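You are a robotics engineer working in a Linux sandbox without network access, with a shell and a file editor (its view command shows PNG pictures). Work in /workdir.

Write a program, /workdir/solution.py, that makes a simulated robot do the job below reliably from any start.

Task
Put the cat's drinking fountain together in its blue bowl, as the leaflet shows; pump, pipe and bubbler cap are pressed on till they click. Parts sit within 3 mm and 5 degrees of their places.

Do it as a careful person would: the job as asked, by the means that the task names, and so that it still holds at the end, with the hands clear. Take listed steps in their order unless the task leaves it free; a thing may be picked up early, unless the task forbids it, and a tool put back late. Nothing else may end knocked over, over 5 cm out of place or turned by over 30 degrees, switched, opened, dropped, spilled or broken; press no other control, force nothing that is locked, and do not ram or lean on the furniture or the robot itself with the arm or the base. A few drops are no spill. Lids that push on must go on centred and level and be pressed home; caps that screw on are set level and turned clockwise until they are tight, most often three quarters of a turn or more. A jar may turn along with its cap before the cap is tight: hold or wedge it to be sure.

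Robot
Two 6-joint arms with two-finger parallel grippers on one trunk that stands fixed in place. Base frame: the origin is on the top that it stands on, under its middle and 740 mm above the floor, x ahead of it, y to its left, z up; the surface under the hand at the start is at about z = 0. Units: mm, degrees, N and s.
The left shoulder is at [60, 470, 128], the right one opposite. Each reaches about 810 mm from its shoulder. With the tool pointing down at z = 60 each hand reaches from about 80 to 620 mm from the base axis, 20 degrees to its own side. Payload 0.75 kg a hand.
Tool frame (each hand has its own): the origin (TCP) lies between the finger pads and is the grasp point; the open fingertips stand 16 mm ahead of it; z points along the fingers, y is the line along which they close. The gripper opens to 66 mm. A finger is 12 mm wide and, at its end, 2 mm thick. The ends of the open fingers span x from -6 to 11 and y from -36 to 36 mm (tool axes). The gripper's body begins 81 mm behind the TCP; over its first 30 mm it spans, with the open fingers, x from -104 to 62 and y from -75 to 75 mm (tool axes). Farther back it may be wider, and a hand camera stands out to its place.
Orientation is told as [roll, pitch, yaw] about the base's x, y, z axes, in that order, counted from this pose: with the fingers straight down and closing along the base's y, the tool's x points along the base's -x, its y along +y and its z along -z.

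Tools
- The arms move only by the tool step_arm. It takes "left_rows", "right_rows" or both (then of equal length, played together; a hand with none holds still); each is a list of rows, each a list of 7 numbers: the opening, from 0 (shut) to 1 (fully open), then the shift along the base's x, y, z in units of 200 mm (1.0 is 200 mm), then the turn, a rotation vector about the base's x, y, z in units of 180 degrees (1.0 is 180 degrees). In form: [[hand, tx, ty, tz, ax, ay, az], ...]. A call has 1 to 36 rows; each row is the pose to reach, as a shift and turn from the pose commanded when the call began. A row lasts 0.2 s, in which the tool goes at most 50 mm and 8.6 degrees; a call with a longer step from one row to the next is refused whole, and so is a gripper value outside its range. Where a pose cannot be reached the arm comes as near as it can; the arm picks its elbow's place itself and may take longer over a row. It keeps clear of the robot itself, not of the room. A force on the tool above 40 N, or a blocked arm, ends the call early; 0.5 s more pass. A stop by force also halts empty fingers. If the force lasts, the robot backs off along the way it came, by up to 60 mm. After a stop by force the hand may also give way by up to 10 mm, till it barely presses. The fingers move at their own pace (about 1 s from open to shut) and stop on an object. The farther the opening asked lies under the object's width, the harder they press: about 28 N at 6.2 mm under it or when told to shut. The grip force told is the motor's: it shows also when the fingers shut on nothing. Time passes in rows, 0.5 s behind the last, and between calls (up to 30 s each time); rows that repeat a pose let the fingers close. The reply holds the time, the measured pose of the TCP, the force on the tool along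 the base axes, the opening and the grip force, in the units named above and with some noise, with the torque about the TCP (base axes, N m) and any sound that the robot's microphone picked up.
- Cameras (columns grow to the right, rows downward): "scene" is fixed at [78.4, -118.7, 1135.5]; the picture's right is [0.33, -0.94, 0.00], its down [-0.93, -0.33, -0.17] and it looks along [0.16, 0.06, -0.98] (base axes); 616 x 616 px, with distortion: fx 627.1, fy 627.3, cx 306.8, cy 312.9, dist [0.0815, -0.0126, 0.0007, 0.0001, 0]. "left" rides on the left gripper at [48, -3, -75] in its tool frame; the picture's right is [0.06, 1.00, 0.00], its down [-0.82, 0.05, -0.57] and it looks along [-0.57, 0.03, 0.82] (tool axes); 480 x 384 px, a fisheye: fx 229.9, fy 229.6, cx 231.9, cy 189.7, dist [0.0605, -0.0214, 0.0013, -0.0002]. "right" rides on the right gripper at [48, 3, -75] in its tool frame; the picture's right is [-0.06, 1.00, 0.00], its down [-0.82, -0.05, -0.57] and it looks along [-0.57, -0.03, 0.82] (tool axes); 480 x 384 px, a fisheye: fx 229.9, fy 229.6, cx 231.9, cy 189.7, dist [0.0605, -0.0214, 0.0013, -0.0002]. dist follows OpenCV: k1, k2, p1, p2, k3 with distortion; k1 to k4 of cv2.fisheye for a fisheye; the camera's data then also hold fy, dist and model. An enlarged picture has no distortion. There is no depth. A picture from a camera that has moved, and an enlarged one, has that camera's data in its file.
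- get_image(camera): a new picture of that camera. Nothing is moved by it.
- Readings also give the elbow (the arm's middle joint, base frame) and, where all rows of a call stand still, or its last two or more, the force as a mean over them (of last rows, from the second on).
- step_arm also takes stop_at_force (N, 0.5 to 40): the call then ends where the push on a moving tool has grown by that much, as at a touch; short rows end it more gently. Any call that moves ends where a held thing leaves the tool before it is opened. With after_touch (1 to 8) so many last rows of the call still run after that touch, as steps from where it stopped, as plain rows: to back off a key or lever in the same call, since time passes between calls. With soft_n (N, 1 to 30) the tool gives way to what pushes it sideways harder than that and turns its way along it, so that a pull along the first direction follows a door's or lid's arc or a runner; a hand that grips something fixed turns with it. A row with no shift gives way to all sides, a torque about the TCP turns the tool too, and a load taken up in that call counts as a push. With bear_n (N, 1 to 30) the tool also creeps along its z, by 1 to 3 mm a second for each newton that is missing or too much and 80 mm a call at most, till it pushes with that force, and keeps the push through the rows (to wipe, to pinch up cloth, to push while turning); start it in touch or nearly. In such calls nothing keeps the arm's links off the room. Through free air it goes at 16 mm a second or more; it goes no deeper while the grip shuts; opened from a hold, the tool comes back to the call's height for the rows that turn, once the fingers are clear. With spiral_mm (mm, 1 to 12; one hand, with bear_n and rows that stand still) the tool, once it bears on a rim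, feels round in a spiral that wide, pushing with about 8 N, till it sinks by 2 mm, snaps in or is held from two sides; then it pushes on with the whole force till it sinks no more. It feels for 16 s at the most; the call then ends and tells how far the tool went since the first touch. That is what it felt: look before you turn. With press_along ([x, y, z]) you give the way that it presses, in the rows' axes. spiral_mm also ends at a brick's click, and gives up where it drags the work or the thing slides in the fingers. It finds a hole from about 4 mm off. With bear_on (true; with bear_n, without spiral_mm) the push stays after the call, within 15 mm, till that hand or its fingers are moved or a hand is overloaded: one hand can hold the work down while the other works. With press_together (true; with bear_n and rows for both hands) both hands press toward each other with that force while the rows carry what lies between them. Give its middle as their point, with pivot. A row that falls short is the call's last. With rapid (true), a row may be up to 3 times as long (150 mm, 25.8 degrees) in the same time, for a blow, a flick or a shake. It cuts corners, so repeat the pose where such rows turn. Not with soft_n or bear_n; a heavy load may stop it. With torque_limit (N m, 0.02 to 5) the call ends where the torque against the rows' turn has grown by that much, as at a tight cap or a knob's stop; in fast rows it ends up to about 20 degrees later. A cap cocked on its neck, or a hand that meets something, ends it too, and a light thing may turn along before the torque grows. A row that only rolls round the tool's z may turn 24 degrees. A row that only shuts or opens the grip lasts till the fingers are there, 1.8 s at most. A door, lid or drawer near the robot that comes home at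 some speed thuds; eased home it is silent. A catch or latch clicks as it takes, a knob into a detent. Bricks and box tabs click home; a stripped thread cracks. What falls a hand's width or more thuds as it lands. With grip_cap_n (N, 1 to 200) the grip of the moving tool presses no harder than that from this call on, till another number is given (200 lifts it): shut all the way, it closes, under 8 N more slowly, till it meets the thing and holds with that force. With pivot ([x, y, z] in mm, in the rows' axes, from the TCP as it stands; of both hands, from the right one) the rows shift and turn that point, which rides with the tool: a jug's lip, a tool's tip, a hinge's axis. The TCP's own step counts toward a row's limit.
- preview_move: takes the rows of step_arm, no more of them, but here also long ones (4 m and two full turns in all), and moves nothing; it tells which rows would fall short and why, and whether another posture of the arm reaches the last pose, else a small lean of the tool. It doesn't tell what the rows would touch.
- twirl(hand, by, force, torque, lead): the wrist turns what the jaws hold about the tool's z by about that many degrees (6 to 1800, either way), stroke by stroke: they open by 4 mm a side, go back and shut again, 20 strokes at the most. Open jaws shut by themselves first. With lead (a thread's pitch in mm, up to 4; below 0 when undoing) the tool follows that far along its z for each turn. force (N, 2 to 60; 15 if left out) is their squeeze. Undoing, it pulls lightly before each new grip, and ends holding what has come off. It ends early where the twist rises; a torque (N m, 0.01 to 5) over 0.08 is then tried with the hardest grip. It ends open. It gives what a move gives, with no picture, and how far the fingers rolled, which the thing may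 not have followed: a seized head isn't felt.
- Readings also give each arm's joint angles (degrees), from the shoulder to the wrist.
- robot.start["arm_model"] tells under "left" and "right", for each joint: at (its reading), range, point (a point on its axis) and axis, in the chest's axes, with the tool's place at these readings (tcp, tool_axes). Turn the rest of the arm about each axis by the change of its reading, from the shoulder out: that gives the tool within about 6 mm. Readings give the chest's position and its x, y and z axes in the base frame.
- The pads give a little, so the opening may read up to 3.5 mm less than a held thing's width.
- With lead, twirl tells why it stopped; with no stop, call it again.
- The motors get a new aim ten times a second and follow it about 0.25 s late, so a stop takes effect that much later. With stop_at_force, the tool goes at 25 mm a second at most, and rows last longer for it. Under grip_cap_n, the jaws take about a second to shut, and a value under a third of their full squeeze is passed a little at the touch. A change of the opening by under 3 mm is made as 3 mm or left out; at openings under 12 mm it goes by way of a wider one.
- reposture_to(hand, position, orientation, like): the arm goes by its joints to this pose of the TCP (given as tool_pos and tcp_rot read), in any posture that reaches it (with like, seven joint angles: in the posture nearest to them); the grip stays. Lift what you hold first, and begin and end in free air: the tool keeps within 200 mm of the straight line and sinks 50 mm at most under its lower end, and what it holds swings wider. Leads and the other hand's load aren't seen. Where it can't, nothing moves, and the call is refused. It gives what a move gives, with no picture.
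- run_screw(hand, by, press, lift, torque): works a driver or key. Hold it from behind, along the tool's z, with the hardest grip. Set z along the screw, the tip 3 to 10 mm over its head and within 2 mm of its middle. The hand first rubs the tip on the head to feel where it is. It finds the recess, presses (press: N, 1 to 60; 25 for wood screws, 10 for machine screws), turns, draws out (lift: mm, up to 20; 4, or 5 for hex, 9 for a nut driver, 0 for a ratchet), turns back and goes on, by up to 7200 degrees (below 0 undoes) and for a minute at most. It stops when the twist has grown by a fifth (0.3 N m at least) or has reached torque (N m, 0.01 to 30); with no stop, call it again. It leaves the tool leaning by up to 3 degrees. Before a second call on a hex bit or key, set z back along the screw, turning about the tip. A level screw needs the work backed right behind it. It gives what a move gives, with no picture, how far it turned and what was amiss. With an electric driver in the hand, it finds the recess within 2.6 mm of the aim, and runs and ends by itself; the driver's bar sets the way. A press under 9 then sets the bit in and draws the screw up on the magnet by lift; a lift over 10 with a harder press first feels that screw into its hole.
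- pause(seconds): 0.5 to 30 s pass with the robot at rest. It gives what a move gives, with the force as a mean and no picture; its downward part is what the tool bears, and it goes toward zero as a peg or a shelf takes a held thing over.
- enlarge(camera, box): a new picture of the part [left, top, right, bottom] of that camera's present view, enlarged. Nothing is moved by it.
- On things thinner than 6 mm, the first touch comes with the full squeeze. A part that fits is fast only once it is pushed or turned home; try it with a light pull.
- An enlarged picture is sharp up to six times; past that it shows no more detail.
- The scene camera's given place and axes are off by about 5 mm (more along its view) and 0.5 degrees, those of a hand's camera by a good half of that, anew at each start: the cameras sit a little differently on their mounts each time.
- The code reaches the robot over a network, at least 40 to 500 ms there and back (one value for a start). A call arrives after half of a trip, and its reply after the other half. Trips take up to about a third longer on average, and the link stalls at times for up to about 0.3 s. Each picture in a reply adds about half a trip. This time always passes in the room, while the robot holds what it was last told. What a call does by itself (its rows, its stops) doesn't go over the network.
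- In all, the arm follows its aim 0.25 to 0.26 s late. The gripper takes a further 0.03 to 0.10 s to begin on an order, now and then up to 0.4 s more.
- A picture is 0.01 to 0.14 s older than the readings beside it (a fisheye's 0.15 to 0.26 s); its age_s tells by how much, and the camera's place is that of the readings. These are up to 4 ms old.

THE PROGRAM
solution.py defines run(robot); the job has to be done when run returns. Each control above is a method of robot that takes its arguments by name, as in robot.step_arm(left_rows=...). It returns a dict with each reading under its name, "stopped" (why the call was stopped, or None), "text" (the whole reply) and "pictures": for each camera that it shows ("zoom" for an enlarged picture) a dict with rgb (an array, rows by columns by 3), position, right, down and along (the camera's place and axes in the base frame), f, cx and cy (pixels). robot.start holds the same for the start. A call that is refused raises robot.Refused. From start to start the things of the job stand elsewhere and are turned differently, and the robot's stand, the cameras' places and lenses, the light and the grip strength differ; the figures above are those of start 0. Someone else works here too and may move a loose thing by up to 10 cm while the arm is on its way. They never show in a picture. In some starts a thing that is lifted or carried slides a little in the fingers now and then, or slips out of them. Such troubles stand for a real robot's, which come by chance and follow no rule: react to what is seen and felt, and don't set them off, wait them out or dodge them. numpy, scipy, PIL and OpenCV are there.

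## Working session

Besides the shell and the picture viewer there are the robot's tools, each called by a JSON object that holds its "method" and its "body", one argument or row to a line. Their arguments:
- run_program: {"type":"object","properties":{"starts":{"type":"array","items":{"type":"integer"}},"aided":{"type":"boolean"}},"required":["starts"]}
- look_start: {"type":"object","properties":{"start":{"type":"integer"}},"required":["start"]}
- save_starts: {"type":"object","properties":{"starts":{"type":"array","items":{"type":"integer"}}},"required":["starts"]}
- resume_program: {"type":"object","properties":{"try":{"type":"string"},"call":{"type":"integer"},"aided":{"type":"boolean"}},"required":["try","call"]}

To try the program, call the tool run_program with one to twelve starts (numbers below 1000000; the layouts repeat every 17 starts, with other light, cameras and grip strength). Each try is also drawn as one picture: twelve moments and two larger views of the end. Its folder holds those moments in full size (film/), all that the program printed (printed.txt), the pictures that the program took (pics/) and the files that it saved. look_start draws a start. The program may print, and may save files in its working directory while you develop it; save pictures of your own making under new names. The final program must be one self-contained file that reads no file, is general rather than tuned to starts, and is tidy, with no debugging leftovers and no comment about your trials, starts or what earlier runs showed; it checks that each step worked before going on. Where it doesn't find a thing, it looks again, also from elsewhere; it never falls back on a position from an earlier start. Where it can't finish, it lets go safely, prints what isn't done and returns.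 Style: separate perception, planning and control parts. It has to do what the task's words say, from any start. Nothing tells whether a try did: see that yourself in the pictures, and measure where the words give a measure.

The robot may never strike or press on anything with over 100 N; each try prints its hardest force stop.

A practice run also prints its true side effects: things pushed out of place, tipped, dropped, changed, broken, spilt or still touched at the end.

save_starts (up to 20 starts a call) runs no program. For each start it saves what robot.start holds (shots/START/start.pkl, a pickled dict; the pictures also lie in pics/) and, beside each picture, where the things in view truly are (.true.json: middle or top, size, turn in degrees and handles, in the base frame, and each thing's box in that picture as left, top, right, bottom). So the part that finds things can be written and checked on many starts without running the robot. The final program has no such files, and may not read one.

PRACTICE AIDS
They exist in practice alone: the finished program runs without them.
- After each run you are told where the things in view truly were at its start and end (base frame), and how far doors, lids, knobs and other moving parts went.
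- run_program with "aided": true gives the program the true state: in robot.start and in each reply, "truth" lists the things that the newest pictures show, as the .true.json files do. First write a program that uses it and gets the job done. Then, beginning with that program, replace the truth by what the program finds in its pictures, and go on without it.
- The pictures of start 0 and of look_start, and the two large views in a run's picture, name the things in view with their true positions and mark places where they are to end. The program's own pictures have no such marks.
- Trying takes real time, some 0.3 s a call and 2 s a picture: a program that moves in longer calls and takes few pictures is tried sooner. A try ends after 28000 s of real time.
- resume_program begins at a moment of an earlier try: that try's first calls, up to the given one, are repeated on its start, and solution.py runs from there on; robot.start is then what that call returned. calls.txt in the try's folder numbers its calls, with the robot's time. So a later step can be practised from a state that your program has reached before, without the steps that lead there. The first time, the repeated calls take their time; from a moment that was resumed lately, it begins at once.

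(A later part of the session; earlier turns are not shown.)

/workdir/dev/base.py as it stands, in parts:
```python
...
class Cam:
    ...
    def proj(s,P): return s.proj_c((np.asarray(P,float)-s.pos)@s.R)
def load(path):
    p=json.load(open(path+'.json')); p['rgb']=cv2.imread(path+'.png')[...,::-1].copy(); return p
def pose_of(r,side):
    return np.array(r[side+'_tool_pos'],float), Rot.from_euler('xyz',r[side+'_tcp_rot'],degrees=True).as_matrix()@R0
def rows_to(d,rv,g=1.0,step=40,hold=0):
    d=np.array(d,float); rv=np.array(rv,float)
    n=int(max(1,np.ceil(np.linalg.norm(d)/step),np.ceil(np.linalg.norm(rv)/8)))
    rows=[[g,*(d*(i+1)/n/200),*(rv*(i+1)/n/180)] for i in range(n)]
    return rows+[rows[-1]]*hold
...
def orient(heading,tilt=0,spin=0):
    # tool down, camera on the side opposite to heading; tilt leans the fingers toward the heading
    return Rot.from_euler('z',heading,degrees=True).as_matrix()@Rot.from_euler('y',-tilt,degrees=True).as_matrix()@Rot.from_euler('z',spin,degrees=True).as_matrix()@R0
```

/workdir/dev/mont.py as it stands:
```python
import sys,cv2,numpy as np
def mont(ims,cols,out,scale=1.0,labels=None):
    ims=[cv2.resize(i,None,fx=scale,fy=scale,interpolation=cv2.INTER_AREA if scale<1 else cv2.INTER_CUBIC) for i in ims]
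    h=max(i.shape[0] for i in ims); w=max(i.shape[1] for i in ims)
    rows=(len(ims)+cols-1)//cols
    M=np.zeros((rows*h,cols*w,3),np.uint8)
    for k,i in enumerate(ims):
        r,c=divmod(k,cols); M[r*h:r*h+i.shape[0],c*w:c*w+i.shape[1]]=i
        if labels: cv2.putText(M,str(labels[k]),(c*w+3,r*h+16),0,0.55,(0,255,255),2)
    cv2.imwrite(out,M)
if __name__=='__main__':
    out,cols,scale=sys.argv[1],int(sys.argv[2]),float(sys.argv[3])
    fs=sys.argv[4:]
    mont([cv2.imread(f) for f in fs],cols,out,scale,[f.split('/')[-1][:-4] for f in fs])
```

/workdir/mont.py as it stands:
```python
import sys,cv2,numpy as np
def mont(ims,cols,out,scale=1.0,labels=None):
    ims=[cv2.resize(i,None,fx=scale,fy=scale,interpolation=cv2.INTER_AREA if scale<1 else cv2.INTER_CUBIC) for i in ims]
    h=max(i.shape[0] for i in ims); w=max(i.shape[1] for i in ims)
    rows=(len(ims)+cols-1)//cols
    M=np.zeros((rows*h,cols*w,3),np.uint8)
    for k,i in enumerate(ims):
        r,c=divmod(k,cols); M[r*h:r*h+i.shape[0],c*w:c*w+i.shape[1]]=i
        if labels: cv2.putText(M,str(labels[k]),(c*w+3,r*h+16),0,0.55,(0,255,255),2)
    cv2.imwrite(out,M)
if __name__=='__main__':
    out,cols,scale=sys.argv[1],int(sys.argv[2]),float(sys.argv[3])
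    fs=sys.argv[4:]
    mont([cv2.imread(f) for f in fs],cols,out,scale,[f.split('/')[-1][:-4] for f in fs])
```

```bash
cd /workdir; ls runs; cd dev; python3 - <<'E'
from base import *
from mont import mont
import glob
ims=[];lab=[]
for d in ('start16','start11'):
  for t,z in pickle.load(open(glob.glob('../runs/*'+d+'/zooms.pkl')[0],'rb')):
    c=Cam(z); n=t['name'].split()[-1]
    if n in('bowl','tray','dish'): continue
    uv=c.proj(t['centre']); h=int(0.6*max(t['size'])*c.fx/np.linalg.norm(c.pos-t['centre']))+50
    im=cv2.getRectSubPix(z['rgb'][...,::-1].copy(),(2*h,2*h),tuple(map(float,uv)))
    ims.append(cv2.resize(im,(360,360),interpolation=cv2.INTER_CUBIC)); lab.append(n)
mont(ims,5,'../tmp/a.png',1,lab)
E
```

```text
002_start1
003_start2
004_start0
005_start11
005_start14
005_start16
```

View /workdir/tmp/a.png

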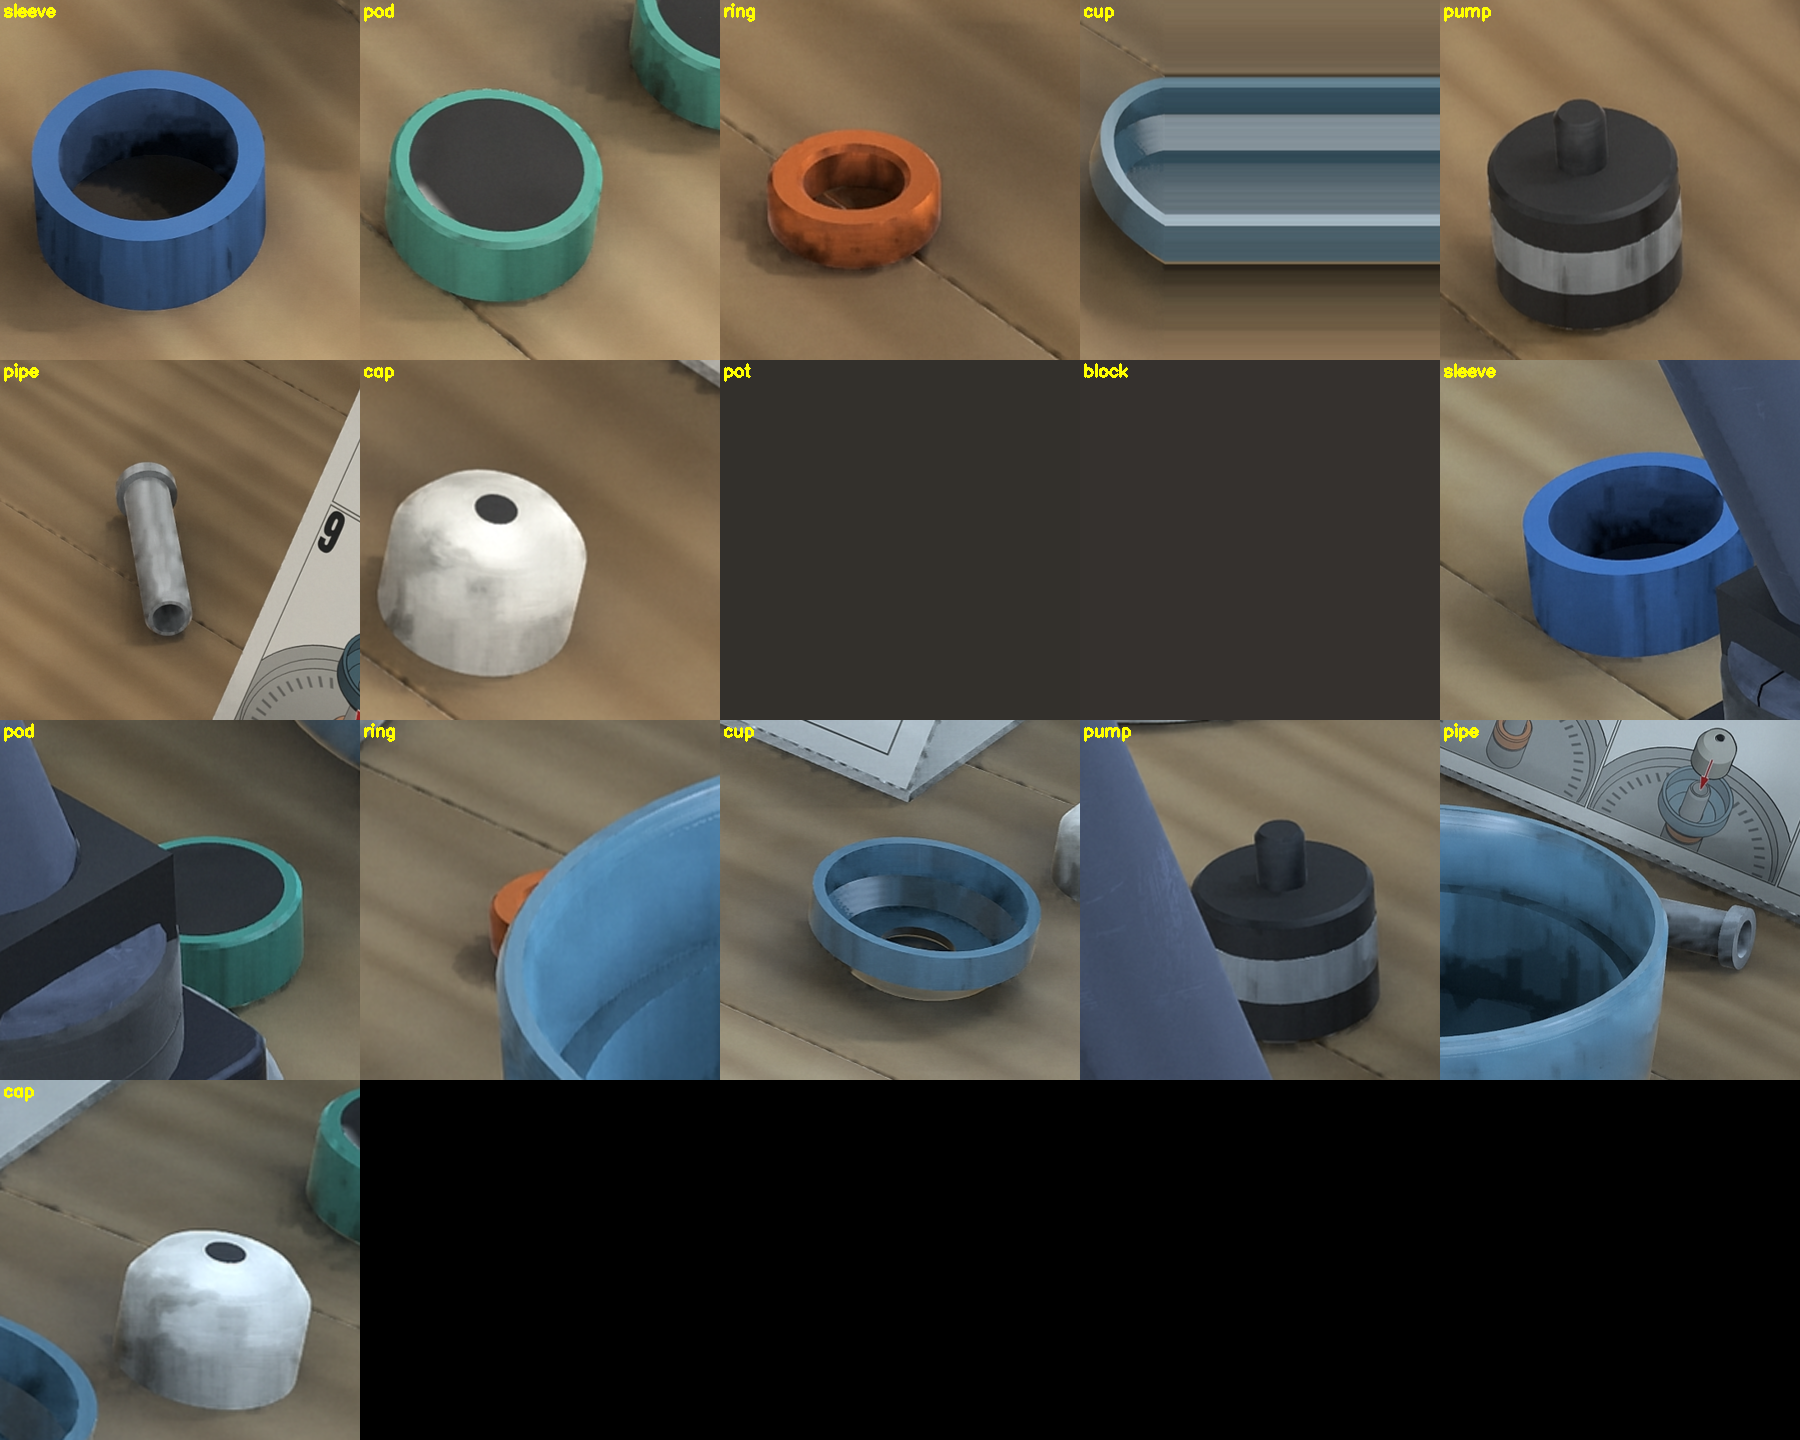

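```bash
cd /workdir/dev; cat > prof.py <<'E'
from base import *
from mont import mont
import glob
from scipy.optimize import minimize
from scipy.ndimage import map_coordinates
Z={}
for f in sorted(glob.glob('../runs/005*/zooms.pkl')):
    for t,z in pickle.load(open(f,'rb')): Z.setdefault(t['name'].split()[-1],[]).append((f[12:19],t,z))
def grads(rgb,s=1.0):
    L=np.sqrt(rgb.astype(np.float32)+4); L=cv2.GaussianBlur(L,(0,0),s)
    return cv2.Sobel(L,cv2.CV_32F,1,0)/8,cv2.Sobel(L,cv2.CV_32F,0,1)/8
def samp(im,uv):
    sh=uv.shape[:-1]; u=uv.reshape(-1,2).astype(np.float32); n=len(u); W=1000; pad=(-n)%W
    u=np.vstack([u,np.zeros((pad,2),np.float32)]).reshape(-1,W,2)
    return cv2.remap(im,u[...,0].copy(),u[...,1].copy(),cv2.INTER_LINEAR).reshape(-1,3)[:n].reshape(*sh,3)
def ev(c,G,xy,r,z,n=90):
    a=np.linspace(0,2*np.pi,n,endpoint=False)
    r=np.asarray(r,float)[...,None]; z=np.asarray(z,float)[...,None]
    def P(a): return c.proj(np.stack(np.broadcast_arrays(xy[0]+r*np.cos(a),xy[1]+r*np.sin(a),z+0*a),-1))
    uv=P(a); t=P(a+1e-3)-uv; t/=np.linalg.norm(t,axis=-1,keepdims=True)+1e-12
    gx,gy=samp(G[0],uv),samp(G[1],uv)
    gn=np.linalg.norm(gx*t[...,1:]-gy*t[...,:1],axis=-1); gt=np.linalg.norm(gx*t[...,:1]+gy*t[...,1:],axis=-1)
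    return np.sqrt(np.clip(gn-3*gt,0,1.0)).mean(-1)
top={'bowl':[(88,0),(88,79)],'sleeve':[(29.5,26),(29.5,0)],'pod':[(17,17),(20,0)],'tray':[(79.5,0),(15,24)],'dish':[(15,20),(10,20)],'ring':[(14.5,10),(11,10)],'cup':[(29,20),(26,20)],'pump':[(22,0),(22,10)],'cap':[(16,0),(4,23)]}
if __name__=='__main__':
  import sys
  ims=[];lab=[]
  for n in sys.argv[1:]:
    for s,t,z in Z[n]:
        c=Cam(z); R=t['size'][0]/2; H=t['size'][2]
        G=grads(z['rgb'],1.2)
        # axis: the place where the strongest circles are sharpest
        rr,zz=np.meshgrid(np.arange(3,R+1.5,0.75),np.arange(-1,H+3,1.0 if H<50 else 2))
        v=(np.array(t['centre'])-c.pos)[:2]; v/=np.linalg.norm(v); w=np.array([-v[1],v[0]])
        best=max(((np.sort(ev(c,G,t['centre'][:2]+w*b,rr,zz,40).ravel())[-12:].sum(),b) for b in np.arange(-14,14,0.6)))
        best=max(((np.sort(ev(c,G,t['centre'][:2]+w*b,rr,zz,60).ravel())[-12:].sum(),b) for b in best[1]+np.arange(-0.6,0.6,0.1)))
        xy=t['centre'][:2]+w*best[1]
        k=8 if R<40 else 5
        rr,zz=np.meshgrid(np.arange(0,R+3,1/k),np.arange(H+14,-14,-1/k))
        E=np.array([ev(c,G,xy,a,b) for a,b in zip(rr,zz)])
        from scipy.ndimage import maximum_filter
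        pk=np.argwhere((E==maximum_filter(E,(2*k+1,k+1)))&(E>0.16)); pk=sorted(pk,key=lambda p:-E[p[0],p[1]])[:11]
        print(n,s,'el %.0f'%np.degrees(np.arctan2(c.pos[2],np.linalg.norm((c.pos-t['centre'])[:2]))),' '.join('(%.1f,%.1f:%.2f)'%(rr[a,b],zz[a,b],E[a,b]) for a,b in pk))
E
time python3 prof.py bowl tray dish sleeve pod ring cup pump cap
python3 - <<'E'
from prof import *
mont([z['rgb'][...,::-1] for n in ('bowl','tray','dish') for s,t,z in Z[n] if s!='start14'],3,'../tmp/a.png',1)
E
```

```text
bowl start11 el 32 (84.6,75.4:0.77) (87.6,73.6:0.57) (90.6,71.6:0.41) (81.2,72.4:0.41) (88.8,78.0:0.40) (81.6,-2.8:0.38) (77.8,70.4:0.35) (79.0,71.2:0.35) (78.0,78.8:0.33) (0.2,25.2:0.33) (77.4,79.2:0.33)
bowl start14 el 68 (26.0,38.4:0.83) (23.6,38.0:0.82) (25.0,33.8:0.76) (22.6,27.6:0.66) (24.8,41.6:0.55) (26.8,29.8:0.54) (79.2,75.6:0.53) (21.6,31.4:0.53) (73.6,74.0:0.49) (24.2,22.8:0.47) (77.6,79.4:0.45)
bowl start16 el 43 (84.6,76.8:0.70) (83.4,75.2:0.69) (86.4,75.4:0.64) (88.0,73.2:0.55) (23.4,9.6:0.49) (26.6,8.8:0.46) (81.4,72.6:0.46) (80.2,71.6:0.43) (82.0,-1.0:0.40) (24.2,11.2:0.40) (84.8,72.6:0.38)
tray start11 el 25 (9.8,19.0:0.98) (14.8,19.0:0.72) (79.6,3.0:0.64) (76.4,2.8:0.54) (12.6,17.8:0.51) (2.2,26.2:0.51) (12.0,20.2:0.50) (1.2,15.8:0.50) (78.2,3.8:0.50) (78.0,2.0:0.49) (26.0,24.8:0.48)
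tray start14 el 60 (78.6,31.2:0.99) (75.6,31.2:0.91) (78.8,25.6:0.77) (77.0,34.4:0.74) (77.4,28.2:0.66) (74.6,28.6:0.59) (76.8,20.4:0.58) (75.0,23.4:0.53) (75.2,37.4:0.50) (75.8,25.4:0.50) (73.6,26.4:0.47)
tray start16 el 33 (79.4,4.4:0.98) (9.8,20.2:0.94) (76.2,4.4:0.87) (77.8,3.0:0.70) (78.0,5.8:0.67) (14.8,20.4:0.63) (79.2,-2.6:0.63) (82.2,0.4:0.60) (74.4,0.6:0.54) (12.2,18.4:0.48) (74.2,8.0:0.48)
dish start11 el 42 (9.8,14.4:1.00) (9.6,14.2:1.00) (9.8,14.2:1.00) (10.0,14.2:1.00) (9.6,14.0:1.00) (9.8,14.0:1.00) (10.0,14.0:1.00) (9.4,13.8:1.00) (9.6,13.8:1.00) (9.8,13.8:1.00) (10.0,13.8:1.00)
dish start14 el 71 (10.0,23.8:1.00) (10.0,23.6:1.00) (9.8,23.4:1.00) (10.0,23.4:1.00) (9.8,23.2:1.00) (10.0,23.2:1.00) (9.8,23.0:1.00) (10.0,23.0:1.00) (9.6,22.8:1.00) (9.8,22.8:1.00) (10.0,22.8:1.00)
dish start16 el 50 (9.8,12.8:1.00) (10.0,12.8:1.00) (9.6,12.6:1.00) (9.8,12.6:1.00) (10.0,12.6:1.00) (10.2,12.6:1.00) (9.6,12.4:1.00) (9.8,12.4:1.00) (10.0,12.4:1.00) (10.2,12.4:1.00) (9.4,12.2:1.00)
sleeve start11 el 34 (22.8,21.4:0.98) (29.5,21.2:0.74) (25.6,23.8:0.56) (26.2,18.8:0.50) (19.9,23.5:0.37) (17.2,16.8:0.35) (10.4,12.4:0.33) (0.1,6.1:0.32) (26.8,-7.0:0.32) (15.4,15.6:0.31) (13.1,14.1:0.31)
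sleeve start14 el 62 (29.1,21.0:0.47) (26.0,40.0:0.36) (26.8,15.8:0.35) (18.4,38.1:0.34) (19.4,39.9:0.34) (17.1,35.9:0.32) (31.9,26.6:0.29) (16.2,34.2:0.28) (32.4,40.0:0.26) (29.4,34.6:0.24) (22.6,34.0:0.23)
sleeve start16 el 48 (22.8,23.5:0.99) (29.4,23.5:0.94) (29.5,-2.4:0.50) (25.9,27.5:0.50) (26.1,19.5:0.43) (19.6,19.4:0.37) (26.8,-6.0:0.36) (16.2,15.8:0.30) (15.6,15.0:0.29) (17.0,16.5:0.29) (11.8,10.8:0.25)
pod start11 el 35 (15.8,11.1:0.60) (19.0,9.8:0.51) (17.5,12.2:0.46) (13.2,8.8:0.29) (0.1,22.8:0.29) (11.4,15.4:0.28) (0.4,-0.5:0.28) (9.5,16.5:0.27) (1.5,-3.4:0.27) (1.1,23.5:0.26) (1.4,-1.2:0.26)
pod start14 el 74 (8.8,25.4:0.25) (9.0,26.8:0.24) (8.4,23.5:0.24) (7.6,20.4:0.23) (6.8,16.5:0.22) (22.9,31.0:0.20)
pod start16 el 49 (16.6,11.6:0.96) (20.0,10.5:0.71) (19.0,11.6:0.66) (17.6,13.4:0.57) (17.6,9.9:0.57) (18.8,8.6:0.54) (20.1,-4.1:0.35) (20.1,7.1:0.32) (13.9,8.0:0.30) (12.4,6.2:0.29) (11.8,5.5:0.29)
ring start11 el 28 (0.1,11.5:0.20) (0.1,18.5:0.20) (2.4,17.1:0.19) (0.9,17.9:0.19) (1.2,10.9:0.19) (5.2,21.1:0.16)
ring start14 el 57 (18.8,19.6:0.23) (17.5,22.1:0.23) (17.9,18.2:0.23) (3.8,21.9:0.22) (4.9,24.0:0.22) (12.2,21.5:0.21) (0.1,16.4:0.20) (12.4,23.1:0.20) (5.8,7.1:0.19) (11.8,19.1:0.19) (4.5,9.8:0.19)
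ring start16 el 36 (9.2,4.8:0.77) (10.8,5.9:0.66) (14.8,6.0:0.57) (12.8,7.6:0.44) (12.9,4.1:0.34) (3.1,11.4:0.29) (0.1,-1.6:0.28) (11.4,3.2:0.27) (8.5,-10.8:0.26) (7.1,6.5:0.26) (17.2,-4.1:0.23)
cup start11 el 32 (26.0,12.5:0.94) (29.0,12.5:0.85) (27.4,13.8:0.66) (27.4,11.2:0.65) (22.4,-5.2:0.48) (15.0,-10.5:0.41) (5.6,-0.9:0.40) (20.1,-3.8:0.40) (27.4,1.1:0.40) (25.0,14.9:0.39) (17.8,-8.8:0.39)
cup start14 el 68 (9.5,17.2:1.00) (28.6,34.0:1.00) (9.6,19.1:1.00) (25.8,34.0:0.96) (19.6,19.1:0.76) (29.0,25.6:0.75) (27.2,29.8:0.74) (25.4,25.2:0.67) (30.2,29.8:0.63) (27.4,20.8:0.58) (24.2,29.1:0.57)
cup start16 el 43 (24.1,10.9:0.30) (27.1,10.9:0.30) (26.0,8.6:0.23) (26.1,-1.0:0.19) (22.2,4.5:0.18) (20.9,6.4:0.16)
pump start11 el 30 (22.0,27.8:0.60) (20.4,29.1:0.57) (4.6,43.2:0.49) (21.2,18.4:0.44) (19.1,17.0:0.41) (11.2,0.1:0.36) (21.0,6.0:0.33) (0.2,6.5:0.33) (19.1,4.8:0.33) (22.1,7.1:0.32) (0.1,45.6:0.32)
pump start14 el 71 (21.5,61.4:0.77) (22.6,57.6:0.72) (21.9,42.2:0.51) (24.9,52.0:0.48) (21.5,31.0:0.38) (20.0,62.0:0.37) (20.0,26.2:0.32) (19.2,45.4:0.30) (18.1,29.9:0.30) (18.4,42.9:0.30) (24.5,40.9:0.26)
pump start16 el 39 (22.0,29.0:0.69) (20.5,30.6:0.56) (4.6,44.5:0.55) (21.8,20.1:0.53) (22.0,8.2:0.47) (21.8,-2.2:0.38) (8.5,-3.2:0.36) (24.1,22.8:0.33) (20.9,-4.9:0.33) (16.1,3.0:0.32) (16.2,-9.1:0.29)
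cap start11 el 31 (3.2,15.4:1.00) (3.4,15.4:1.00) (3.5,15.4:1.00) (3.6,15.4:1.00) (3.2,15.2:1.00) (3.4,15.2:1.00) (3.5,15.2:1.00) (3.6,15.2:1.00) (3.2,15.1:1.00) (3.4,15.1:1.00) (3.5,15.1:1.00)
cap start14 el 65 (3.5,34.1:1.00) (3.5,34.0:1.00) (3.6,34.0:1.00) (3.4,33.9:1.00) (3.5,33.9:1.00) (3.6,33.9:1.00) (3.4,33.8:1.00) (3.5,33.8:1.00) (3.6,33.8:1.00) (3.2,33.6:1.00) (3.4,33.6:1.00)
cap start16 el 44 (3.5,17.0:1.00) (3.6,17.0:1.00) (3.2,16.9:1.00) (3.4,16.9:1.00) (3.5,16.9:1.00) (3.6,16.9:1.00) (3.2,16.8:1.00) (3.4,16.8:1.00) (3.5,16.8:1.00) (3.6,16.8:1.00) (3.8,16.8:1.00)
real	1m5.445s
user	1m6.178s
sys	0m0.904s
```

View /workdir/tmp/a.png

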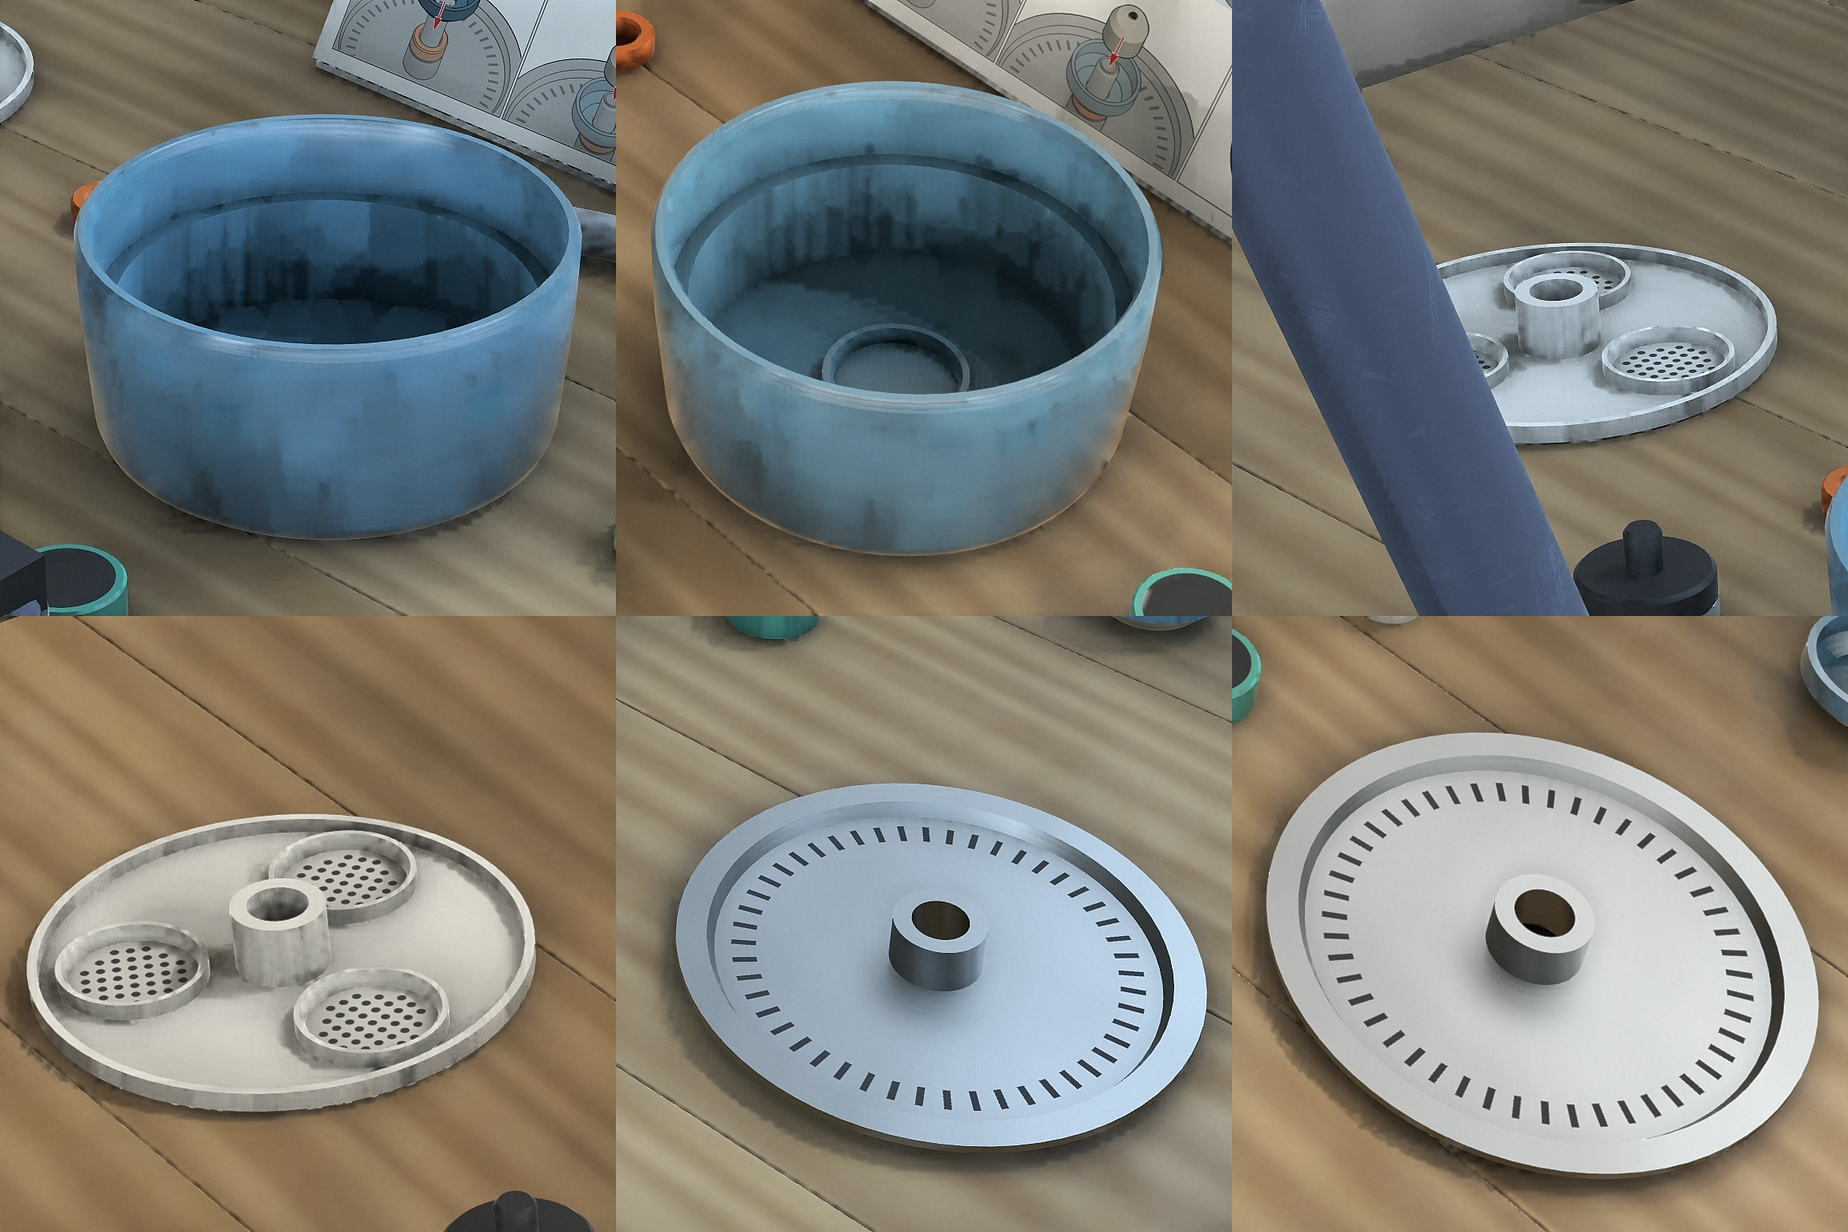

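```bash
cd /workdir/dev; cat >> base.py <<'E'

def rz(a): c,s=np.cos(np.radians(a)),np.sin(np.radians(a)); return np.array([[c,-s,0],[s,c,0],[0,0,1.]])
def ry(a): c,s=np.cos(np.radians(a)),np.sin(np.radians(a)); return np.array([[c,0,s],[0,1.,0],[-s,0,c]])
L1,L2,L3,BEND=305.9,300.0,199.7,11.24
SH={'left':np.array([60,470,128.]),'right':np.array([60,-470,128.])}
def canon(r,side):
    q=np.delete(np.array(r[side+'_joint angles']),2)
    return q*([-1,1,1,-1,1,-1] if side=='left' else 1)
def fk(side,q,full=False):
    A=rz(q[0]); e=SH[side]+A@ry(q[1]+BEND)@[0,0,L1]; B=A@ry(q[1]+q[2]); w=e+B[:,2]*L2
    C=B@rz(q[3]); D=C@ry(q[4]); E=D@rz(q[5]); p=w+E[:,2]*L3
    if full: return p,E,np.array([SH[side],SH[side],e,w,w,w]),np.array([[0,0,1.],A[:,1],A[:,1],B[:,2],C[:,1],D[:,2]])
    return p,E
def ik(side,p,R,near=None):
    w=p-R[:,2]*L3-SH[side]; d=np.linalg.norm(w)
    if d>L1+L2-0.5 or d<20: return None
    q0=np.degrees(np.arctan2(w[1],w[0])); t=np.degrees(np.arctan2(np.hypot(w[0],w[1]),w[2]))
    a=np.degrees(np.arccos((L1*L1+d*d-L2*L2)/(2*L1*d))); b=np.degrees(np.arccos((L2*L2+d*d-L1*L1)/(2*L2*d)))
    q1=t-a-BEND; q2=t+b-q1; M=(rz(q0)@ry(t+b)).T@R
    q4=np.degrees(np.arccos(np.clip(M[2,2],-1,1))); q3=np.degrees(np.arctan2(M[1,2],M[0,2])); q5=np.degrees(np.arctan2(M[2,1],-M[2,0]))
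    return np.array([q0,q1,q2,q3,q4,q5])
def jac(side,q):
    p,E,o,a=fk(side,q,True)
    return np.vstack([np.cross(a,p-o).T/1000,a.T])
class Log:
    def __init__(s,robot): s.robot=robot; s.start=robot.start; s.Refused=robot.Refused; s.f=open('log.pkl','wb'); pickle.dump(('start',{},robot.start),s.f)
    def __getattr__(s,n):
        def call(**k):
            r=getattr(s.robot,n)(**k); pickle.dump((n,k,dict(r)),s.f); s.f.flush(); return r
        return call
def read_log(path):
    out=[]
    with open(path+'/log.pkl','rb') as f:
        while True:
            try: out.append(pickle.load(f))
            except EOFError: return out
E
python3 - <<'E'
from base import *
for i in (0,1,5):
  d=pickle.load(open(f'../shots/{i}/start.pkl','rb'))
  for s in ('left','right'):
    p,R=pose_of(d,s); print(np.round(ik(s,p,R)-canon(d,s),2), np.round(fk(s,canon(d,s))[0]-p,1))
    m=d['arm_model'][s]; P=np.array(m['point']); print(np.linalg.norm(P[3]-P[1]),np.linalg.norm(P[5]-P[3]),np.linalg.norm(m['tcp']-P[5]), np.degrees(np.arccos((P[3]-P[1])[2]/np.linalg.norm(P[3]-P[1])))-m['at'][1])
    c=Cam(d['pictures'][s]); print(np.round((c.pos-p)@R,1), np.round(R.T@c.R,4).tolist())
E
cat > ../solution.py <<'E'
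import sys; sys.path.insert(0,'/workdir/dev')
from base import *
def run(robot):
    robot=Log(robot); r=robot.start
    rng=np.random.default_rng(1)
    B=[t['centre'] for t in r['truth'] if 'bowl' in t['name']][0]
    park={'left':([380,500,280],orient(0)),'right':([380,-500,280],orient(0))}
    def jmove(r,side,p,R,g=1.0):
        p0,Ra=pose_of(r,side); qa=ik(side,p0,Ra); qb=ik(side,np.array(p,float),R)
        n=int(max(np.abs(qb-qa).max()/5.0,np.linalg.norm(p-p0)/30,2))+1
        rows=[]
        for i in range(1,n+1):
            t=i/n; Rr=fk(side,qa+(qb-qa)*t)[1]; pp=p0+(p-p0)*t
            rows.append((pp,Rr))
        while rows:
            part,rows=rows[:30],rows[30:]
            r=robot.step_arm(**{side+'_rows':[[g,*((a-p0)/200),*(Rot.from_matrix(b@Ra.T).as_rotvec(degrees=True)/180)] for a,b in part]})
            p0,Ra=part[-1]
            if r['stopped']: print(r['stopped'])
        return r
    for s in park: r=jmove(r,s,np.array(park[s][0],float),park[s][1])
    for s in park:
        for g in (1,0.66,0.33,0.0):
            r=robot.step_arm(**{s+'_rows':[[g,0,0,0,0,0,0]]*4}); robot.get_image(camera=s)
            if g in (0,1): robot.enlarge(camera=s,box=[130,60,330,260])
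        sg=1 if s=='left' else -1
        k=0
        while k<22:
            near=k%3!=2
            p=np.array([B[0]+rng.uniform(-110,40),B[1]+rng.uniform(-30,150)*sg,rng.uniform(150,230)]) if near else np.array([rng.uniform(200,400),sg*rng.uniform(200,420),rng.uniform(130,200)])
            az=np.degrees(np.arctan2(*(p-SH[s])[1::-1]))
            R=orient(az+rng.uniform(-140,140)*(k%2)+rng.uniform(-20,20),rng.uniform(-22,25))
            q=ik(s,p,R)
            if q is None or abs(q[5])>165 or not 25<q[4]<118 or q[2]<25: continue
            r=jmove(r,s,p,R); k+=1
            robot.get_image(camera=s)
            d=rng.normal(size=3)*5
            r=robot.step_arm(**{s+'_rows':rows_to(d,rng.normal(size=3)*1.5,hold=2)})
            if k%2==0: robot.get_image(camera=s)
            if k in (3,9,15):
                c=Cam(robot.start['pictures']['scene']); uv=np.clip(c.proj(p+[0,0,90]),110,505)
                robot.enlarge(camera='scene',box=[float(v) for v in (*(uv-110),*(uv+110))])
        r=jmove(r,s,np.array(park[s][0],float),park[s][1])
E
```

```text
[-0.04 -0.09  0.2   0.05 -0.11 -0.01] [0.2 0.1 0.1]
305.9013403043537 299.93649327816047 199.75307256710724 11.226482789788449
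[ 47.5  -3.  -75.6] [[0.0598, -0.8175, -0.5727], [0.9982, 0.0494, 0.0337], [0.0008, -0.5737, 0.819]]
[ 0.03 -0.05  0.07  0.   -0.07  0.12] [ 0.2 -0.1  0. ]
305.93089088877576 299.98783308661035 199.74290976152324 11.22614900353785
[ 47.6   3.4 -76.4] [[-0.0601, -0.8175, -0.5728], [0.9982, -0.0484, -0.0355], [0.0013, -0.5739, 0.8189]]
[ 0.03 -0.08  0.03  0.06 -0.07 -0.07] [-0.4 -0.3 -0.5]
305.89660017724947 300.0161495653192 199.7553253357717 11.222104872624815
[ 47.5  -3.  -75.6] [[0.0612, -0.8167, -0.5738], [0.9981, 0.0498, 0.0356], [-0.0005, -0.5749, 0.8182]]
[-0.01 -0.11  0.11 -0.12 -0.06  0.08] [-0.2  0.6 -0.2]
305.90738794609064 300.112262328616 199.7423089883563 11.209662437986507
[ 46.6   2.6 -76.2] [[-0.059, -0.8172, -0.5734], [0.9983, -0.0483, -0.0338], [-0.0, -0.5744, 0.8186]]
[-0.08  0.02 -0.03  0.    0.01 -0.05] [-0.1  0.5 -0. ]
305.9312014162661 299.92240663211544 199.73655148720275 11.231529735290783
[ 47.8  -2.7 -75.8] [[0.0609, -0.8163, -0.5745], [0.9981, 0.0501, 0.0345], [0.0006, -0.5755, 0.8178]]
[-0.04 -0.06  0.04 -0.03  0.06  0.07] [ 0.4  0.5 -0.1]
305.8686155851888 300.0182327792763 199.7319704003343 16.03141690460067
[ 47.8   2.  -76.3] [[-0.0589, -0.8165, -0.5743], [0.9983, -0.0478, -0.0344], [0.0006, -0.5753, 0.8179]]
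```

{"method": "run_program", "body": {
  "starts": [0,16],
  "aided": true
}}

```text
start 0: the program ran to its end; ended at 334 s after 185 calls; force stops 0; side effects: none; picture: runs/006_start0/film.png
truly, at the start (base frame, mm): fountain bowl middle [309.0, -8.0, 40.0], turned -1.0 degrees; foam sleeve middle [103.0, 91.0, 13.0], turned 89.0 degrees; filter tray middle [221.0, 360.0, 12.0], turned -175.0 degrees; filter pod middle [196.0, -155.0, 9.0], turned 98.0 degrees; filter pod middle [182.0, 43.0, 9.0], turned -168.0 degrees; filter pod middle [450.0, -90.0, 9.0], turned 67.0 degrees; drinking dish middle [399.0, -339.0, 10.0], turned -88.0 degrees; seal ring middle [415.0, 176.0, 5.0], turned -77.0 degrees; spill cup middle [641.0, -314.0, 10.0], turned 92.0 degrees; water pump middle [266.0, 154.0, 24.0], turned -53.0 degrees; riser pipe middle [477.0, 323.0, 11.0], turned -141.0 degrees; bubbler cap middle [255.0, -160.0, 12.0], turned 3.0 degrees; leaflet middle [618.0, 4.0, 133.0], turned -88.0 degrees
truly, at the end (base frame, mm): fountain bowl middle [309.0, -8.0, 40.0], turned -1.0 degrees; foam sleeve middle [103.0, 91.0, 13.0], turned 89.0 degrees; filter tray middle [221.0, 360.0, 12.0], turned -175.0 degrees; filter pod middle [196.0, -155.0, 9.0], turned 98.0 degrees; filter pod middle [182.0, 43.0, 9.0], turned -168.0 degrees; filter pod middle [450.0, -90.0, 9.0], turned 67.0 degrees; drinking dish middle [399.0, -339.0, 10.0], turned -88.0 degrees; seal ring middle [415.0, 176.0, 5.0], turned -77.0 degrees; spill cup middle [641.0, -314.0, 10.0], turned 92.0 degrees; water pump middle [266.0, 154.0, 24.0], turned -53.0 degrees; riser pipe middle [477.0, 323.0, 11.0], turned -141.0 degrees; bubbler cap middle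 [255.0, -160.0, 12.0], turned 3.0 degrees

start 16: the program crashed; ended at 121 s after 68 calls; force stops 0; side effects: none; picture: runs/006_start16/film.png
truly, at the start (base frame, mm): fountain bowl middle [319.0, 40.0, 40.0], turned -97.0 degrees; foam sleeve middle [137.0, 26.0, 13.0], turned 72.0 degrees; filter tray middle [311.0, 438.0, 12.0], turned -118.0 degrees; filter pod middle [244.0, -108.0, 9.0], turned -10.0 degrees; filter pod middle [189.0, 279.0, 9.0], turned -148.0 degrees; filter pod middle [311.0, -109.0, 9.0], turned -63.0 degrees; drinking dish middle [308.0, -259.0, 10.0], turned 2.0 degrees; seal ring middle [378.0, 272.0, 5.0], turned 6.0 degrees; spill cup middle [497.0, -272.0, 10.0], turned 15.0 degrees; water pump middle [258.0, 239.0, 24.0], turned -78.0 degrees; riser pipe middle [543.0, 361.0, 11.0], turned -126.0 degrees; bubbler cap middle [402.0, -121.0, 12.0], turned 111.0 degrees; leaflet middle [574.0, 52.0, 133.0], turned -91.0 degrees
truly, at the end (base frame, mm): fountain bowl middle [319.0, 40.0, 40.0], turned -97.0 degrees; foam sleeve middle [137.0, 26.0, 13.0], turned 72.0 degrees; filter tray middle [311.0, 438.0, 12.0], turned -118.0 degrees; filter pod middle [244.0, -108.0, 9.0], turned -10.0 degrees; filter pod middle [189.0, 279.0, 9.0], turned -148.0 degrees; filter pod middle [311.0, -109.0, 9.0], turned -63.0 degrees; drinking dish middle [308.0, -259.0, 10.0], turned 2.0 degrees; seal ring middle [378.0, 272.0, 5.0], turned 6.0 degrees; spill cup middle [497.0, -272.0, 10.0], turned 15.0 degrees; water pump middle [258.0, 239.0, 24.0], turned -78.0 degrees; riser pipe middle [543.0, 361.0, 11.0], turned -126.0 degrees; bubbler cap middle [402.0, -121.0, 12.0], turned 111.0 degrees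; leaflet middle [574.0, 52.0, 133.0], turned -91.0 degrees; net pot middle [273.0, -832.0, 27.0], turned -90.0 degrees
Traceback (most recent call last):
  File "solution.py", line 35, in run
    r=jmove(r,s,p,R); k+=1
  File "solution.py", line 17, in jmove
    r=robot.step_arm(**{side+'_rows':[[g,*((a-p0)/200),*(Rot.from_matrix(b@Ra.T).as_rotvec(degrees=True)/180)] for a,b in part]})
  File "/workdir/dev/base.py", line 69, in call
    r=getattr(s.robot,n)(**k); pickle.dump((n,k,dict(r)),s.f); s.f.flush(); return r
Refused: row 1 steps farther than a row can; nothing moved
```

```bash
cd /workdir/dev; ls -la ../runs/006*/log.pkl; python3 - <<'E'
from base import *
from mont import mont
L=read_log('../runs/006_start16')
P=[(n,k,r) for n,k,r in L if r['pictures'] and n!='start']
print(P[0][2].keys())
mont([list(r['pictures'].values())[0]['rgb'][...,::-1] for n,k,r in P[:9]],3,'../tmp/a.png',1.2)
mont([list(r['pictures'].values())[0]['rgb'][...,::-1] for n,k,r in P if k['camera']=='scene'],3,'../tmp/b.png',0.9)
E
```

```text
-rw-r--r-- 1 agent agent 53442669 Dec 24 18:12 ../runs/006_start0/log.pkl
-rw-r--r-- 1 agent agent 21683376 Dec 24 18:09 ../runs/006_start16/log.pkl
dict_keys(['stopped', 'text', 'taken', 'truth', 'pictures'])
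```

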